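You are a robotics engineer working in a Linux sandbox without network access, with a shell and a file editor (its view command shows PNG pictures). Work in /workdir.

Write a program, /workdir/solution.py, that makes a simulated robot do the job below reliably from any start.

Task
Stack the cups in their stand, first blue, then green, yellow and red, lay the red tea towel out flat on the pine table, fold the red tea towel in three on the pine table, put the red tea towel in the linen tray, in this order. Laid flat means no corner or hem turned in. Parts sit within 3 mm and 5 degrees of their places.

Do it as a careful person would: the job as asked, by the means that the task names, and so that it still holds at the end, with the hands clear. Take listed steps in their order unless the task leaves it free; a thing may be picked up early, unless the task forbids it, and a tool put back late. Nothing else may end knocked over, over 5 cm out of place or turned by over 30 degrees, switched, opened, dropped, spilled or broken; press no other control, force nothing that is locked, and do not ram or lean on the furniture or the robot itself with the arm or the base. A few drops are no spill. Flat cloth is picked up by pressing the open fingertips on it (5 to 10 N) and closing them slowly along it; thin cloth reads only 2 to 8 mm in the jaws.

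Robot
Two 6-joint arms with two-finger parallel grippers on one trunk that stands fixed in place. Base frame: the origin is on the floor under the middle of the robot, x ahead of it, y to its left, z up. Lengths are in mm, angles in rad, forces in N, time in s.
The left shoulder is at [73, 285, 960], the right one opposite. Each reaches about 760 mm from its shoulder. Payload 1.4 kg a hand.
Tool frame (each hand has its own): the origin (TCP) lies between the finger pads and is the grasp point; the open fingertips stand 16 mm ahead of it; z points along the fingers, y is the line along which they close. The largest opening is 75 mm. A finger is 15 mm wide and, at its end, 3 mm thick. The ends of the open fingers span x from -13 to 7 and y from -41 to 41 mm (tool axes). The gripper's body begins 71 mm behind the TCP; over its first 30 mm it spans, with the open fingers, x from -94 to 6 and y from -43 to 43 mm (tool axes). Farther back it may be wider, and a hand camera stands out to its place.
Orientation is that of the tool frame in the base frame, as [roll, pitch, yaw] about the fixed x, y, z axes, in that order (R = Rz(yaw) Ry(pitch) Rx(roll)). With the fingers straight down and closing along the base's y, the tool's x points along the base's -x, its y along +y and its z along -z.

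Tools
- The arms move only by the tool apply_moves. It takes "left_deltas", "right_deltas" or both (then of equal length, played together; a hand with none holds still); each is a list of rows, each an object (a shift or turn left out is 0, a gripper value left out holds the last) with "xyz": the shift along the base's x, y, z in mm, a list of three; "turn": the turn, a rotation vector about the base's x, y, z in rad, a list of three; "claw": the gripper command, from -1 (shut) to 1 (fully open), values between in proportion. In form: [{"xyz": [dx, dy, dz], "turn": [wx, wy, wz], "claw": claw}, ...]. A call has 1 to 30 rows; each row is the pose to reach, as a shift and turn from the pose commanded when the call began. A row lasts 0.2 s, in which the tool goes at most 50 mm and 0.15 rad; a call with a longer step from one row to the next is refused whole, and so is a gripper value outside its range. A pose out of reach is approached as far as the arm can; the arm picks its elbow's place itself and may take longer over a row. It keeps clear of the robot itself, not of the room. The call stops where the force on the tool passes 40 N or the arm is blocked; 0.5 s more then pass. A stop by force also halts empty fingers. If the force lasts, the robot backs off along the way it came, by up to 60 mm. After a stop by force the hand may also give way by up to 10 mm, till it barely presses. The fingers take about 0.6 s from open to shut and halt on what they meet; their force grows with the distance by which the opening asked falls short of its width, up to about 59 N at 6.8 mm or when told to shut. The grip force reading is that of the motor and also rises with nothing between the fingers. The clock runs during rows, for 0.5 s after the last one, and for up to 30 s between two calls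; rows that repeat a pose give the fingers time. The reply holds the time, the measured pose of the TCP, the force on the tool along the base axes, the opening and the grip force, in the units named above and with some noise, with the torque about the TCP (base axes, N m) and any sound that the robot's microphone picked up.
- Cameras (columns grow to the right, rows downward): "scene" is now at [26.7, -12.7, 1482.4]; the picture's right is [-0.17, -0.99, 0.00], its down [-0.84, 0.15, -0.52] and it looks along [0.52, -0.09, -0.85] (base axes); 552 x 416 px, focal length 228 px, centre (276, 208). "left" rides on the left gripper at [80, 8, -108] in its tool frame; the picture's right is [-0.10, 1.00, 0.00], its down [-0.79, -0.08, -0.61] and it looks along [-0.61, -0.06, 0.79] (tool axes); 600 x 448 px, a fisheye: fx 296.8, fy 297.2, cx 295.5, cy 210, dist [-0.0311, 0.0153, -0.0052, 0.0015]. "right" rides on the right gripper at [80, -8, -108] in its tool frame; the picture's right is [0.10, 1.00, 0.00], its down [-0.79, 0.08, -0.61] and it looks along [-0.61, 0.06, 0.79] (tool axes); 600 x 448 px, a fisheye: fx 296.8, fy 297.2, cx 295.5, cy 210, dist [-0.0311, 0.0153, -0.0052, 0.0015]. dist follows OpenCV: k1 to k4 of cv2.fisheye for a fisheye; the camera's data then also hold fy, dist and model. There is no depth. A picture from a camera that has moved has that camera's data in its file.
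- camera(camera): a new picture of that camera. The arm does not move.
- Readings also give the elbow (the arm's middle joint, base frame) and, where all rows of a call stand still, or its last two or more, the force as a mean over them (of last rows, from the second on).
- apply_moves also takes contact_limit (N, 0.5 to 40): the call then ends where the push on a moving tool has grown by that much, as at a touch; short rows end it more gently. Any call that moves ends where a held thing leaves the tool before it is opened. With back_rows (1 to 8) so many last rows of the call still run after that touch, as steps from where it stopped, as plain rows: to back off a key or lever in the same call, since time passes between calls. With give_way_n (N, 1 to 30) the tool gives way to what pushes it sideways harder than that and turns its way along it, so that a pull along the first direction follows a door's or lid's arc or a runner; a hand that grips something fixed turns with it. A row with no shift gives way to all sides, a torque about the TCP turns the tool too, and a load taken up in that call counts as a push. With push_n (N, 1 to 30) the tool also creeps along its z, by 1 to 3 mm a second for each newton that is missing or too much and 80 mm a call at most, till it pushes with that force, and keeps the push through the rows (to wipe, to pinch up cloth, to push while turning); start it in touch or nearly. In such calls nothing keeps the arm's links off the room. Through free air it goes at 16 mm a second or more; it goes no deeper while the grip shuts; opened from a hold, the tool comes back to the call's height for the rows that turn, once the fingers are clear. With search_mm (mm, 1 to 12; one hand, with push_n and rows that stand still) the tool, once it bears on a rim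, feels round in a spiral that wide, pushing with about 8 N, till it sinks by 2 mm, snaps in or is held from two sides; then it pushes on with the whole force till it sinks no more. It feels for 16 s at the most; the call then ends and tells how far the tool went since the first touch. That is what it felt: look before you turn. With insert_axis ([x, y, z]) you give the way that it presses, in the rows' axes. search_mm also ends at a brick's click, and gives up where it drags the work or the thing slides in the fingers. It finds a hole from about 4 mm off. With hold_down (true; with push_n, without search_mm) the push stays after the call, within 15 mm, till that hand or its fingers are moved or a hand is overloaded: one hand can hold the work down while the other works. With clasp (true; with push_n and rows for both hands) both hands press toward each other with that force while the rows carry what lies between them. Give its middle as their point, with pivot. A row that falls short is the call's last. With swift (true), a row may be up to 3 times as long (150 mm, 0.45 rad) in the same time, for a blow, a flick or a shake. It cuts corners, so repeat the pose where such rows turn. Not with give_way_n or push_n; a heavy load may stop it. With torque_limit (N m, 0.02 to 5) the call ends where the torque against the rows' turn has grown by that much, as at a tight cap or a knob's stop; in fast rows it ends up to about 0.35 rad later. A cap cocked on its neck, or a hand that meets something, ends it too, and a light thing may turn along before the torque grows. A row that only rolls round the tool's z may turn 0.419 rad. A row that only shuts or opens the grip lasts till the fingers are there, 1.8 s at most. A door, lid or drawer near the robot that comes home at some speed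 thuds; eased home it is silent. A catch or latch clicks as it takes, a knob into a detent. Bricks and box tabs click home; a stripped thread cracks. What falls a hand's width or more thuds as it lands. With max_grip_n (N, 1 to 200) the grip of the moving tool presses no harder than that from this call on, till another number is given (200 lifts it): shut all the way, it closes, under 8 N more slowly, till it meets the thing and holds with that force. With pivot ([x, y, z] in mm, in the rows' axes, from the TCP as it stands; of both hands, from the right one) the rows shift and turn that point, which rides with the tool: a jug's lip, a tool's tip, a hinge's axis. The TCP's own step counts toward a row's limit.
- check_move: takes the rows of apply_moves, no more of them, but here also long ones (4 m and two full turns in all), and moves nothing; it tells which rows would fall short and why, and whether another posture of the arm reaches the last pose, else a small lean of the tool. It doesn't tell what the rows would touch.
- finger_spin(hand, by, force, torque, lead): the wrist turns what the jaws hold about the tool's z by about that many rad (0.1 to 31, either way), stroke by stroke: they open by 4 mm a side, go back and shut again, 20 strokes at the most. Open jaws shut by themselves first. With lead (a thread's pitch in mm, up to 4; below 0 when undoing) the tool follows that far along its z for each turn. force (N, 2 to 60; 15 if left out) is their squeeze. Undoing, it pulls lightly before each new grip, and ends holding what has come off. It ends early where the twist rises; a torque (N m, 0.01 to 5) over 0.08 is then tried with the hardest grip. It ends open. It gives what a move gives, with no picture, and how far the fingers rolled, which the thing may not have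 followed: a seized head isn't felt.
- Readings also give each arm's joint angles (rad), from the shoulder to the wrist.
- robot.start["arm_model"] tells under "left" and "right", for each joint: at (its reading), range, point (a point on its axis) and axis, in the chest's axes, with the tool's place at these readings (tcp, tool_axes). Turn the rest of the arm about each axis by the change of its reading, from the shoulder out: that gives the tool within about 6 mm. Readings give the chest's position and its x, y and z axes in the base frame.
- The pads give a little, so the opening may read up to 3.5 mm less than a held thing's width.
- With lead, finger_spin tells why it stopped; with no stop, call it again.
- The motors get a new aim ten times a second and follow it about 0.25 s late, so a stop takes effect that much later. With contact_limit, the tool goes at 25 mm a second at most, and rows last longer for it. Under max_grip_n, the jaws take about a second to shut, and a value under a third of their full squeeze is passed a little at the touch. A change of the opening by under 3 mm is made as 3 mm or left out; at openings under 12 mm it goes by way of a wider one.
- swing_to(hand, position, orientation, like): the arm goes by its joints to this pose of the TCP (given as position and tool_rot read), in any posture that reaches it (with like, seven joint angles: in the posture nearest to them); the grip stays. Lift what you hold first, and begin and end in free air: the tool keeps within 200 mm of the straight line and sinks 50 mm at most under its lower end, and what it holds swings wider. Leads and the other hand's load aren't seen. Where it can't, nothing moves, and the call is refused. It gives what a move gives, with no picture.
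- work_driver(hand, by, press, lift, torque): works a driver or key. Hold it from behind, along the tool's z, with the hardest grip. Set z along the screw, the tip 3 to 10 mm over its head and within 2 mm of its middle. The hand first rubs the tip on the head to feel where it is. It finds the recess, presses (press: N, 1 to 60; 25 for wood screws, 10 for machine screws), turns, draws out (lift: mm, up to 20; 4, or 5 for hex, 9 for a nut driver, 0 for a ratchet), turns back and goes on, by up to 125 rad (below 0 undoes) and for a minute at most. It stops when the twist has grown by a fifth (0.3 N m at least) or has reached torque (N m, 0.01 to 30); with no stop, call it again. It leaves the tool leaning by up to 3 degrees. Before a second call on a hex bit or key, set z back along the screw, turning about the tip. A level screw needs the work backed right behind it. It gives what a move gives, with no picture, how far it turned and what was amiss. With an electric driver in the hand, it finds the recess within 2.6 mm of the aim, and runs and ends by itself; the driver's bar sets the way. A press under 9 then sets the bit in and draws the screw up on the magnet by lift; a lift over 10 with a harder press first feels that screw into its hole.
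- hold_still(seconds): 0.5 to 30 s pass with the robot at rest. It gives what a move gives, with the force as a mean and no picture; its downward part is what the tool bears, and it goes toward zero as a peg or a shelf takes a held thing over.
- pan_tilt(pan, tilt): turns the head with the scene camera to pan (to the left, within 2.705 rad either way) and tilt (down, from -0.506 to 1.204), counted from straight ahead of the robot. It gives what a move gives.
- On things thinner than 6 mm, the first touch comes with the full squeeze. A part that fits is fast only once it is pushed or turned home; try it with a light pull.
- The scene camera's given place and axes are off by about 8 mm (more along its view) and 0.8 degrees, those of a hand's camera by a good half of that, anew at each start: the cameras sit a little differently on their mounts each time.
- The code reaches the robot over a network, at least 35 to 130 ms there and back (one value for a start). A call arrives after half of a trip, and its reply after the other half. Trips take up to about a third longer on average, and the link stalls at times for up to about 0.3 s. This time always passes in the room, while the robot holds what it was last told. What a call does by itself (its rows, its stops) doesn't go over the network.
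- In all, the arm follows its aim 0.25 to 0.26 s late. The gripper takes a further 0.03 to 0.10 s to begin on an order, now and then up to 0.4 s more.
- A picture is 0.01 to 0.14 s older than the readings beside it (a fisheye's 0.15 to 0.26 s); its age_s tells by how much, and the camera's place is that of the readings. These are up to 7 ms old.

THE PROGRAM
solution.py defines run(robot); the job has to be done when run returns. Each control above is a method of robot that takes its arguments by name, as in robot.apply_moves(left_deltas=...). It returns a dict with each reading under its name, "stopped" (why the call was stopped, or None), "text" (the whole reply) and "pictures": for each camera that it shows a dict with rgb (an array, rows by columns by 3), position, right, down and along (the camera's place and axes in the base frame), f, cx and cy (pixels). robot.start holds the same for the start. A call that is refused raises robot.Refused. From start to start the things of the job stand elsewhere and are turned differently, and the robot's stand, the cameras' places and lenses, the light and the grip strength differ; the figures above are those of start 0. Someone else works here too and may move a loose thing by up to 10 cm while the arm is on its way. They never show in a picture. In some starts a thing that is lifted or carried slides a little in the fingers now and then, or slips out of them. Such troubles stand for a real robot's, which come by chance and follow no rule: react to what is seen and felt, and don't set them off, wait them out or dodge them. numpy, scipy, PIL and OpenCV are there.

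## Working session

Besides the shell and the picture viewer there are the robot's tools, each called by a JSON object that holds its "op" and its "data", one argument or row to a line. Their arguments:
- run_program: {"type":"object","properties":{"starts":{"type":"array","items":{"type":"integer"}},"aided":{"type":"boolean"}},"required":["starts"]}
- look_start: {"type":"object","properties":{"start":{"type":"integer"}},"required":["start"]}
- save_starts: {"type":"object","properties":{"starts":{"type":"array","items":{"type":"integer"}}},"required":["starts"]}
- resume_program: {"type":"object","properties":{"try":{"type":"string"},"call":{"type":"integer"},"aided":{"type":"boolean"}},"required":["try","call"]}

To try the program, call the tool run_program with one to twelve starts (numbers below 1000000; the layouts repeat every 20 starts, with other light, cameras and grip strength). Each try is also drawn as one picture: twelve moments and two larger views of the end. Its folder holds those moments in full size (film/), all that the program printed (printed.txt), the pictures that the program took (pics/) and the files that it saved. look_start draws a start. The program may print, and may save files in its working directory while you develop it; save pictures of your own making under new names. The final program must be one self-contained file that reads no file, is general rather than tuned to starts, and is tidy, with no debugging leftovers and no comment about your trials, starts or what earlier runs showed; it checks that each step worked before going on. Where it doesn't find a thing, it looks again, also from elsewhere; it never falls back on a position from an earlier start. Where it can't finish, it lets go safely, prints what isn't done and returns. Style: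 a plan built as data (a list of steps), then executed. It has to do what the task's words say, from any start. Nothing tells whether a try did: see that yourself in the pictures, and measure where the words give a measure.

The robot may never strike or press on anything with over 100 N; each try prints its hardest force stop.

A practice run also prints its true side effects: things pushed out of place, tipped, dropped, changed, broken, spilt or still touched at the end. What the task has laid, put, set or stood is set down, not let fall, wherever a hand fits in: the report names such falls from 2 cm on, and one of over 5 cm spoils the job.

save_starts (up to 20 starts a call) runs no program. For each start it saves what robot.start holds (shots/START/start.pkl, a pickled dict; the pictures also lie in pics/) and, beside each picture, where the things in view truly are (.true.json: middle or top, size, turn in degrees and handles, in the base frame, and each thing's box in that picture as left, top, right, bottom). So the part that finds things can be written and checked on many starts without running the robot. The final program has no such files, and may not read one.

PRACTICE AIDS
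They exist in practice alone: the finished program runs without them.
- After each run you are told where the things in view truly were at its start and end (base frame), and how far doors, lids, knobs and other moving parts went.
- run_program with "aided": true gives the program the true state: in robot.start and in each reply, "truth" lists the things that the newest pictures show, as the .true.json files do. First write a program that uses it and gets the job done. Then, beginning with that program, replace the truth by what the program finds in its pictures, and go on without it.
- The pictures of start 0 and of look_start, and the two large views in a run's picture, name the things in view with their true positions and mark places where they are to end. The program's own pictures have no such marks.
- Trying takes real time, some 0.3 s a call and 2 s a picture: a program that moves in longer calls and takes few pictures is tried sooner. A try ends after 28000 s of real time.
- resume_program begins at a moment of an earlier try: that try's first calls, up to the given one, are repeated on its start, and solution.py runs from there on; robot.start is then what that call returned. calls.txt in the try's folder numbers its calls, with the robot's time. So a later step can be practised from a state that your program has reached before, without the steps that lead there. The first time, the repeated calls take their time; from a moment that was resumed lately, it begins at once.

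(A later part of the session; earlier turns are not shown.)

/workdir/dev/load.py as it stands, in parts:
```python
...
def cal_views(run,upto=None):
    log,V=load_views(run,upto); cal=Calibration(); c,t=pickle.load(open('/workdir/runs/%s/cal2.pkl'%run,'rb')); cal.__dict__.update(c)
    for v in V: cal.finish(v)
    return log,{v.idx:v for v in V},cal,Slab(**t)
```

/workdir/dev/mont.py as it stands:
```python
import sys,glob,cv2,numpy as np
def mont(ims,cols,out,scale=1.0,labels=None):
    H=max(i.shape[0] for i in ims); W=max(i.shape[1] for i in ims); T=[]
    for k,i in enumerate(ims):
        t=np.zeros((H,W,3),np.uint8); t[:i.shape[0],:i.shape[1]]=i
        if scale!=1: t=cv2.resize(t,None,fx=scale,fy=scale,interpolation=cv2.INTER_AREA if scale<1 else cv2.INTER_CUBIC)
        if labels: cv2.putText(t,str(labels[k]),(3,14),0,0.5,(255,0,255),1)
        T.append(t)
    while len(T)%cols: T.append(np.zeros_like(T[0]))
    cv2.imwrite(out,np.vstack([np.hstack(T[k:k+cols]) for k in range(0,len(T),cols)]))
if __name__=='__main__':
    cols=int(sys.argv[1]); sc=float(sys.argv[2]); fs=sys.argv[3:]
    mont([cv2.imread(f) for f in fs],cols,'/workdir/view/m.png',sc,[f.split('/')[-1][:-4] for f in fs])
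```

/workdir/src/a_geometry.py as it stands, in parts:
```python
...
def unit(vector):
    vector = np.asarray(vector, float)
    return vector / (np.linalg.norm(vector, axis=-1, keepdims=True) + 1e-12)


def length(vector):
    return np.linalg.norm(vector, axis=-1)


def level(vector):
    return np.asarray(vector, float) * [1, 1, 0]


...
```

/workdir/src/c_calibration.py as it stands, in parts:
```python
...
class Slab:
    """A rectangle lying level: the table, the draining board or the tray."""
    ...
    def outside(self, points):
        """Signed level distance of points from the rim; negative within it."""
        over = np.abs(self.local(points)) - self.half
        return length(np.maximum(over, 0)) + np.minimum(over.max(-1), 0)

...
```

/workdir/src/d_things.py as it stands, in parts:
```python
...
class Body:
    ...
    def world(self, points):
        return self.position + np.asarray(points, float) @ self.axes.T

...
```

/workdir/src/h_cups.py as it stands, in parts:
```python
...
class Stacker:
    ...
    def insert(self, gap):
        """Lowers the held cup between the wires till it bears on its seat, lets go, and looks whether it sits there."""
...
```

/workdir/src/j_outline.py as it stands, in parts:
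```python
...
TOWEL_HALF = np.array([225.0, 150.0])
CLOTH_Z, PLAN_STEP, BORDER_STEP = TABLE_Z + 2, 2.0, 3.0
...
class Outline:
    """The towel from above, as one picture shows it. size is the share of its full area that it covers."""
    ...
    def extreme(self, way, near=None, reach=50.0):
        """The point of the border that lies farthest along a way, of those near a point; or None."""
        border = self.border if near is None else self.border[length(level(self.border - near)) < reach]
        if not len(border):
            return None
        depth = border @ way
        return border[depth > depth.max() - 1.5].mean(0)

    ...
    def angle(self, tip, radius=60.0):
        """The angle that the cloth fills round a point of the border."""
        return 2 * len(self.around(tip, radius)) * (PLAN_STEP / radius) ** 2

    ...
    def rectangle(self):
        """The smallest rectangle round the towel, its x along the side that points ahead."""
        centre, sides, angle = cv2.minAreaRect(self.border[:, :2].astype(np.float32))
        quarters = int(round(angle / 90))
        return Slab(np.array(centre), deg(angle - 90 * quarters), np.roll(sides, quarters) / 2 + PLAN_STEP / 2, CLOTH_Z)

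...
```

View /workdir/view/m.png

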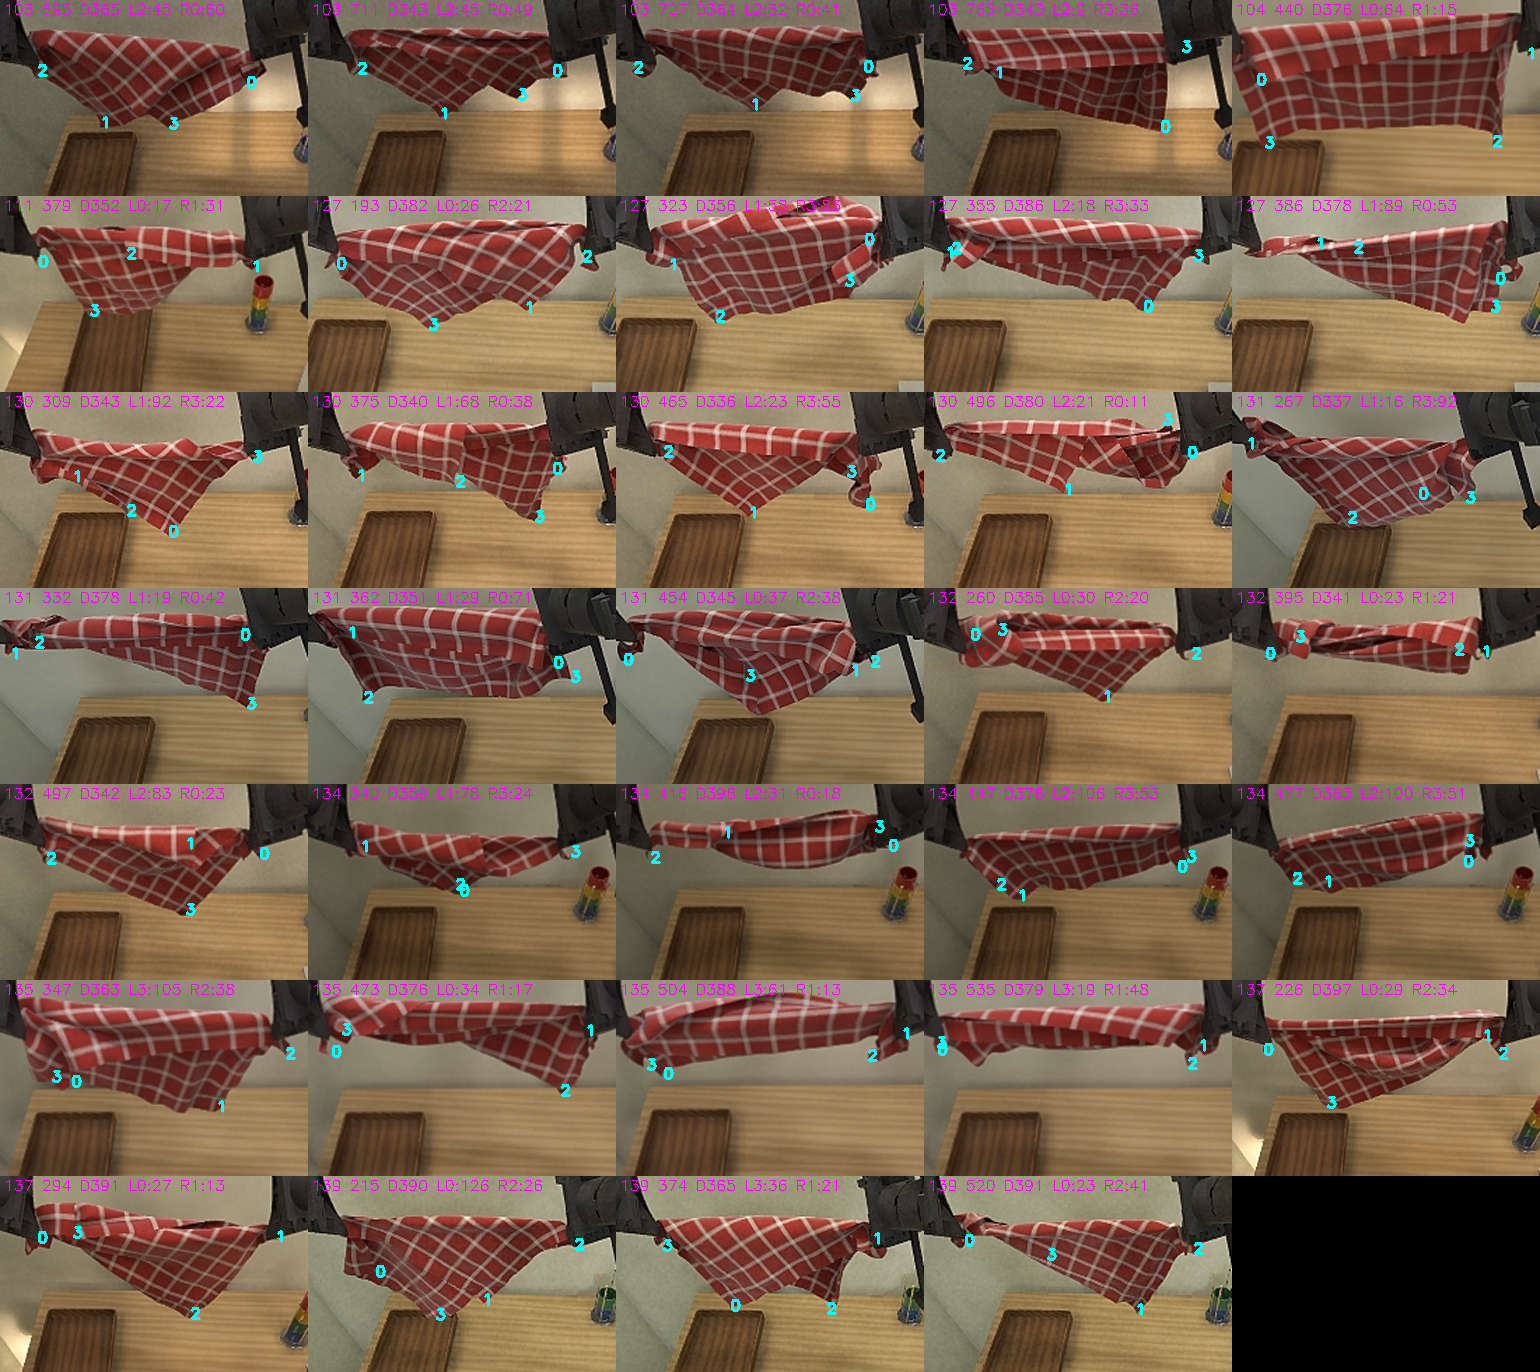

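```bash
cd /workdir; cat dev/flat.py; python3 dev/flat.py 032_start137:444,481,520 032_start129:458 032_start127:496 031_start104:336,372,408 031_start113:508,543,579 031_start100:234; grep -E "away|smooth|HANG" runs/032_start137/trace.txt | tail -12 | cut -c1-330
```

```text
# flat.py RUN_startN:call,call ... : plan views of scene pictures
import sys; sys.path.insert(0,'/workdir/dev')
from load import *
ims=[];lab=[]
for a in sys.argv[1:]:
    run,calls=a.split(':'); calls=[int(c) for c in calls.split(',')]
    log,V,cal,table=cal_views(run,set(calls))
    for i,v in V.items():
        if v.fisheye: continue
        o=Outline(v,Slab(table.centre,table.yaw,table.half+30,CLOTH_Z)); c=o.rectangle().centre
        ys=np.arange(c[1]+190,c[1]-190,-1.); xs=np.arange(c[0]+260,c[0]-260,-1.)
        g=np.dstack([*np.meshgrid(xs,ys,indexing='ij'),np.full((len(xs),len(ys)),742.)]); px=v.project(g).astype(np.float32)
        im=cv2.remap(v.rgb[...,::-1],px[...,0],px[...,1],cv2.INTER_CUBIC).copy()
        t=[t for t in v.truth or [] if 'towel' in t['name']]; s=''
        if t:
            for k,c in enumerate(t[0]['own_corners']):
                p=(int((ys[0]-c[1])),int((xs[0]-c[0]))); cv2.circle(im,p,3,(255,255,0),1); cv2.putText(im,str(k),(p[0]+3,p[1]-3),0,0.4,(255,255,0),1)
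            s=' %.2f'%t[0]['lies_open']
        ims.append(im); lab.append('%s %d%s sz %.3f sh %.0f'%(run[-3:],i,s,o.size,o.shortfall(TOWEL_HALF)))
mont(ims,4,'/workdir/view/m.png',1,lab)
455 979s HANG 222.87
462 1000s DO away
473 1022s HANG 219.65
474 1022s away 726.82 716.82 10.0 219.65
477 1035s smooth pos [705.7  72.7 762.8] err [ 0.4 -3.6  1.7] rot [-0.8 -0.2 -0.3] F [-0.9 -0.6  5. ] open 3.1 pos [ 705.1 -146.1  762.7] err [-0.5  0.9  1.2] rot [0.3 0.2 0.2] F [0.9 1.3 2.9] open 2.8
478 1037s smoothed pos [703.2  93.4 758.1] err [-2.1 -8.9 -3. ] rot [-1.4 -0.2 -0.6] F [ 4.  -3.2  1.3] open 52.1 pos [ 704.1 -167.4  754.9] err [-1.6  5.7 -6.6] rot [0.7 0.7 0. ] F [5.5 1.7 2.5] open 52.4
493 1066s HANG 225.17
500 1083s DO away
512 1106s HANG 221.04
513 1106s away 726.82 716.82 10.0 221.04
516 1119s smooth pos [705.2  72.7 760.8] err [ 0.1 -3.  -0.3] rot [-0.7  0.2 -0.3] F [ 2.7 -1.7  5.3] open 3.9 pos [ 703.9 -145.9  759.8] err [-1.8  1.8 -1.7] rot [0.5 0.4 0.3] F [-7.6  0.   6.3] open 2.2
517 1121s smoothed pos [704.2  94.9 758.1] err [-0.9 -6.6 -2.9] rot [-1.4  0.2 -0.6] F [ 3.6 -3.6  2.1] open 52.1 pos [ 702.3 -162.9  755.8] err [-3.4 10.4 -5.7] rot [0.7 0.2 1.4] F [6.2 4.4 2.4] open 50.7
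```

View /workdir/view/m.png

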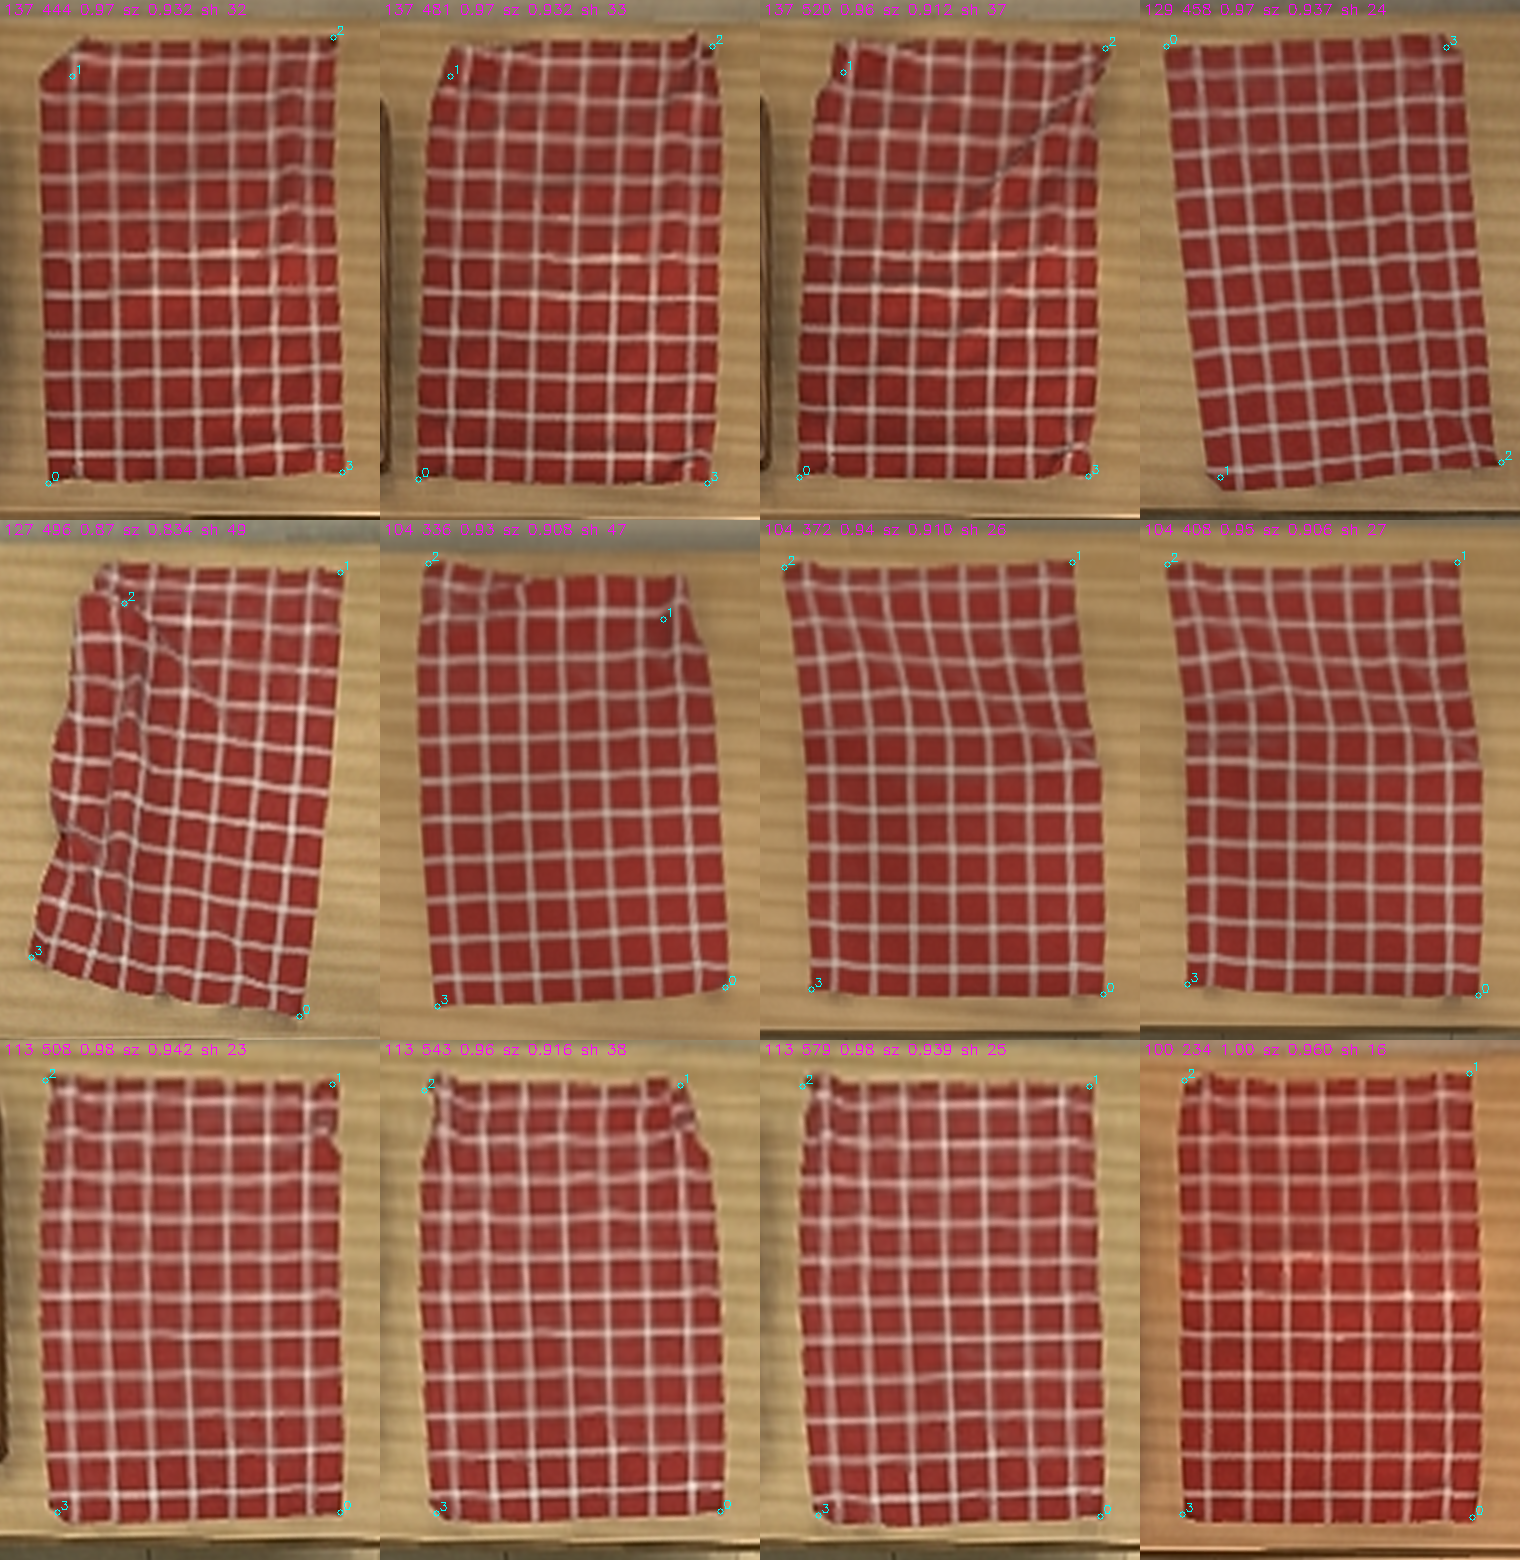

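```bash
cd /workdir; cat > dev/corn.py <<'E'
import sys; sys.path.insert(0,'/workdir/dev')
from load import *
def best_fit(o,half):
    r=o.rectangle()
    def slab(x): return Slab(x[:2],x[2]/200,half-x[3],CLOTH_Z)
    x=least_squares(lambda x:np.r_[slab(x).outside(o.border),3*(x[3]-3)],np.r_[r.centre,200*r.yaw,3.],loss='cauchy',f_scale=2.).x
    return slab(x),x[3]
for a in sys.argv[1:]:
    run,calls=a.split(':'); calls=[int(c) for c in calls.split(',')]
    log,V,cal,table=cal_views(run,set(calls))
    for i,v in V.items():
        o=Outline(v,Slab(table.centre,table.yaw,table.half+30,CLOTH_Z)); s,er=best_fit(o,TOWEL_HALF); out=[]
        t=[t for t in v.truth or [] if 'towel' in t['name']][0]; C=np.array(t['own_corners'],float)
        for e in ((1,1),(1,-1),(-1,1),(-1,-1)):
            c=s.world(s.half*e); way=unit(s.world(e)-s.world([0,0])); tip=o.extreme(way,c,90)
            k=length(C-c).argmin()
            out.append('gap %2.0f a%3.0f (%3.0f)|'%(length(o.border-c).min(),np.degrees(o.angle(tip,25.)),length(level(C[k]-c))))
        print(run[-3:],i,'%.2f sz %.3f er %.1f dev %.0f %.0f'%(t['lies_open'],o.size,er,s.outside(o.border).min(),s.outside(o.border).max()),*out,length(C-np.roll(C,-1,0)).round())
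E
python3 dev/corn.py 032_start137:444,481,520 032_start129:458 032_start127:496 031_start104:336,372,408 031_start113:508,543,579 031_start100:234 031_start105:361 031_start106:312 031_start116:254
```

```text
137 444 0.97 sz 0.932 er 5.5 dev -20 5 gap 28 a164 ( 48)| gap  7 a122 (  5)| gap  4 a115 (  4)| gap  3 a111 (  4)| [408. 264. 435. 294.]
137 481 0.97 sz 0.932 er 5.3 dev -18 6 gap 25 a135 ( 43)| gap 18 a157 ( 10)| gap  3 a114 (  3)| gap  7 a117 (  2)| [404. 264. 437. 289.]
137 520 0.96 sz 0.912 er 7.9 dev -20 7 gap 26 a128 ( 44)| gap  2 a106 (  6)| gap  3 a117 (  5)| gap  9 a109 (  7)| [407. 263. 428. 289.]
129 458 0.97 sz 0.937 er 6.2 dev -11 5 gap  2 a117 (  9)| gap 16 a155 ( 20)| gap 13 a146 ( 19)| gap  1 a106 (  8)| [435. 281. 419. 280.]
127 496 0.87 sz 0.834 er 14.5 dev -21 14 gap 29 a152 ( 65)| gap  8 a119 ( 17)| gap 20 a139 ( 21)| gap  1 a115 ( 10)| [446. 218. 366. 274.]
104 336 0.93 sz 0.908 er 4.6 dev -27 4 gap 18 a129 ( 18)| gap 40 a141 ( 79)| gap  5 a117 (  2)| gap  8 a138 (  3)| [373. 242. 443. 289.]
104 372 0.94 sz 0.910 er 9.7 dev -17 13 gap  6 a120 ( 14)| gap  7 a120 (  2)| gap 19 a116 ( 22)| gap  2 a122 (  5)| [433. 288. 423. 292.]
104 408 0.95 sz 0.906 er 9.8 dev -20 13 gap  8 a114 ( 14)| gap  6 a118 (  0)| gap 21 a112 ( 23)| gap  2 a120 (  3)| [434. 290. 420. 291.]
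113 508 0.98 sz 0.942 er 5.9 dev -11 8 gap 14 a137 (  2)| gap  7 a112 (  6)| gap 10 a147 ( 10)| gap  7 a128 (  4)| [428. 287. 432. 283.]
113 543 0.96 sz 0.916 er 5.2 dev -23 4 gap 31 a133 ( 10)| gap 32 a154 ( 29)| gap 12 a144 ( 10)| gap  6 a122 (  3)| [428. 256. 423. 284.]
113 579 0.98 sz 0.939 er 5.0 dev -14 4 gap 16 a122 (  3)| gap 13 a117 (  9)| gap 16 a150 ( 12)| gap  6 a125 (  3)| [430. 287. 429. 282.]
100 234 1.00 sz 0.960 er 4.3 dev -8 5 gap 11 a147 (  4)| gap  7 a127 (  5)| gap  8 a133 (  9)| gap  5 a121 (  5)| [444. 285. 434. 290.]
105 361 1.00 sz 0.959 er 4.7 dev -5 4 gap  3 a122 (  6)| gap  5 a132 ( 13)| gap  7 a133 (  5)| gap  2 a114 (  0)| [442. 291. 434. 279.]
106 312 1.00 sz 0.956 er 4.7 dev -7 5 gap  9 a114 (  4)| gap  8 a150 ( 14)| gap  4 a120 (  2)| gap  8 a133 (  6)| [432. 277. 442. 287.]
116 254 1.00 sz 0.955 er 4.9 dev -7 5 gap  5 a136 (  4)| gap  7 a122 (  1)| gap  5 a119 (  2)| gap  5 a128 (  4)| [444. 293. 446. 291.]
```

```bash
cd /workdir; ls; wc -l src/*; cat dev/build.sh; cat dev/e14.py; cat dev/harness.py
```

```text
__pycache__
dev
pics
runs
shots
solution.py
src
src_bak_030
src_bak_031
src_bak_032
start0
view
   147 src/a_geometry.py
   176 src/b_view.py
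   239 src/c_calibration.py
   467 src/d_things.py
   112 src/e_room.py
   173 src/f_motion.py
   164 src/g_worker.py
   364 src/h_cups.py
   224 src/i_pinching.py
    65 src/j_outline.py
   403 src/k_towel.py
    55 src/l_plan.py
  2589 total
#!/bin/bash
# build.sh experiment.py... : sources + harness + experiment
cd /workdir; cat src/[a-y]*.py dev/harness.py "$@" > solution.py; python3 -m py_compile solution.py && wc -l solution.py
def run(robot):
    spy,w=begin(robot); spy.limit=1150
    def f():
        plan=make_plan(w); undone=execute(plan); print('undone',undone)
        if len(undone)>3 and w.room and w.room.stand and w.room.tray: print('undone',execute(plan[5:]))
    guarded(spy,f)

import pickle as _pk, os as _os, copy as _copy, sys as _sys, traceback as _tb
np.set_printoptions(precision=2,suppress=True,linewidth=200)
SPY=[None]
def _plain(x):
    if isinstance(x,(Body,Slab)): return (type(x).__name__,{k:_plain(v) for k,v in x.__dict__.items()})
    if isinstance(x,dict): return {k:_plain(v) for k,v in x.items()}
    return _copy.deepcopy(x)
def _unplain(x):
    if isinstance(x,tuple) and len(x)==2 and isinstance(x[0],str) and x[0] in('Body','Slab','Cup'): return globals()[x[0]](**x[1])
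    if isinstance(x,dict): return {k:_unplain(v) for k,v in x.items()}
    return x
class Spy:
    """dev only: records every call, and the worker's state after it"""
    def __init__(s,robot):
        s._r=robot; s.start=robot.start; s.Refused=robot.Refused; s.log=open('log.pk2','wb'); _pk.dump((0,'start',{},robot.start),s.log); s.limit=1e9; s.n=0; s.truth=robot.start.get('truth'); s.w=None; s.states={}; s.extra={}
        SPY[0]=s; s.file=open('trace.txt','w'); s.clock=0
    def snap(s):
        w=s.w
        if w is None or w.room is None: return
        s.states[s.n]=dict(cal=_plain(w.rig.calibration.__dict__),arms={h:_plain({k:v for k,v in a.__dict__.items() if k!='calibration'}) for h,a in w.arms.items()},
            room=_plain({k:v for k,v in w.room.__dict__.items() if k not in('grid','heap')}),heap=tuple(i.astype(np.int16) for i in np.nonzero(w.room.heap))+(w.room.heap[w.room.heap>0].astype(np.uint8),),extra=_plain(s.extra))
    def __getattr__(s,name):
        f=getattr(s._r,name)
        def call(**kw):
            s.snap(); s.n+=1
            
            if s.clock>s.limit: raise KeyboardInterrupt
            r=f(**kw); _pk.dump((s.n,name,kw,r),s.log); s.clock=r.get('clock',s.clock)
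            if r.get('truth') and r.get('pictures'): s.truth=r['truth']
            if r.get('stopped'): trace('[stopped]',r['stopped'][:150])
            return r
        return call
    def save(s):
        s.snap(); s.log.close(); _pk.dump(s.states,open('states.pkl','wb')); s.file.close()
        if s.w and s.w.room: _pk.dump((s.w.rig.calibration.__dict__,s.w.room.table.__dict__),open('cal2.pkl','wb'))
def begin(robot,run=None,call=None):
    spy=Spy(robot)
    if run: spy.start=_pk.load(open('/workdir/runs/013_start12/log.pkl','rb'))[0][2] if 'left_position' not in robot.start else robot.start
    w=spy.w=Worker(spy)
    if run:
        st=_pk.load(open('/workdir/runs/%s/states.pkl'%run,'rb'))[call]; spy.n=call; spy.extra=_unplain(st['extra'])
        w.rig.calibration.__dict__.update(st['cal'])
        for h in HANDS: w.arms[h].__dict__.update(st['arms'][h])
        room=_unplain(st['room']); w.room=Room(room['table']); w.room.__dict__.update(room); w.room.heap[st['heap'][:2]]=st['heap'][2]
    return spy,w
def guarded(spy,f):
    try: f()
    except Failure as e: print('FAIL',e); trace('FAIL',e)
    except KeyboardInterrupt: print('TIME LIMIT'); trace('FAIL','time limit')
    except Exception: print(_tb.format_exc()[-1500:])
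    finally:
        import resource; trace('END','MB',resource.getrusage(resource.RUSAGE_SELF).ru_maxrss//1024,'cpu',resource.getrusage(resource.RUSAGE_SELF).ru_utime); spy.save()
def T(name): return [t for t in SPY[0].truth or [] if name in t['name']]
def err(rig,h):
    a=rig.arms[h]; p,R=a.pose; g,G=a.pose_at(a.goal)
    return 'pos %s err %s rot %s F %s open %.1f'%(p.round(1),(p-g).round(1),np.degrees(turn_of(R@G.T)).round(1),a.force,a.opening)
def _dots(im,px,col,s=1,o=(0,0),r=1):
    for u in (np.asarray(px).reshape(-1,2)-o+.5)*s-.5:
        if np.all(np.abs(u)<5000): cv2.circle(im,tuple(np.round(u*8).astype(int)),int(r*8),col,-1,cv2.LINE_AA,3)
def _b(b): return '%s y%.0f t%.1f m%.2f'%(b.position.round(1),np.degrees(b.yaw),np.degrees(b.tilt),b.match)
def trace(tag,*a):
    n=SPY[0].n if SPY[0] else 0
    views=[x for x in a if isinstance(x,View)]
    print(n,'%.0fs'%SPY[0].clock,tag,*[_b(x) if isinstance(x,Body) else (str(x.round(1)).replace('\n','') if isinstance(x,np.ndarray) else round(x,2) if isinstance(x,float) else x) for x in a if not isinstance(x,View)],file=SPY[0].file,flush=True)
    if views and tag in('see','both'):
        v=views[0]; im=cv2.resize(v.rgb[...,::-1],None,fx=2,fy=2,interpolation=cv2.INTER_CUBIC); B=[x for x in a if isinstance(x,Body)]
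        _dots(im,outline(v,B[1].world(CUP_BODY),40)[1],(255,255,255),2); _dots(im,v.project(B[1].world(HANDLE_LINE)),(255,0,255),2); _dots(im,v.project(B[1].world(CUP_MOUTH[::3])),(255,255,0),2)
        if tag=='both': _dots(im,v.project(B[3].world(wire_points(np.arange(151,0,-10.)))),(255,0,255),2); _dots(im,v.project(B[3].world(STAND_DISC[:48:2])),(255,0,0),2)
        cv2.imwrite('t%03d_%s.jpg'%(n,tag),im[:600,200:1000])
START=int((_os.getcwd().split('start')[-1]).split('_')[0]) if 'start' in _os.getcwd() else int(_os.environ.get('V',0))
FAKE='fake' in _sys.argv[0]
def truth_text():
    t=T('towel') if SPY[0] else None
    if not t: return ''
    t=t[0]; c=np.array(t['own_corners'],float)
    return 'TRUE %.2f top %d %s sides %s'%(t['lies_open'],t['top_z'],str(c.round().astype(int).tolist()).replace(' ',''),length(c-np.roll(c,-1,0)).round().astype(int))
```

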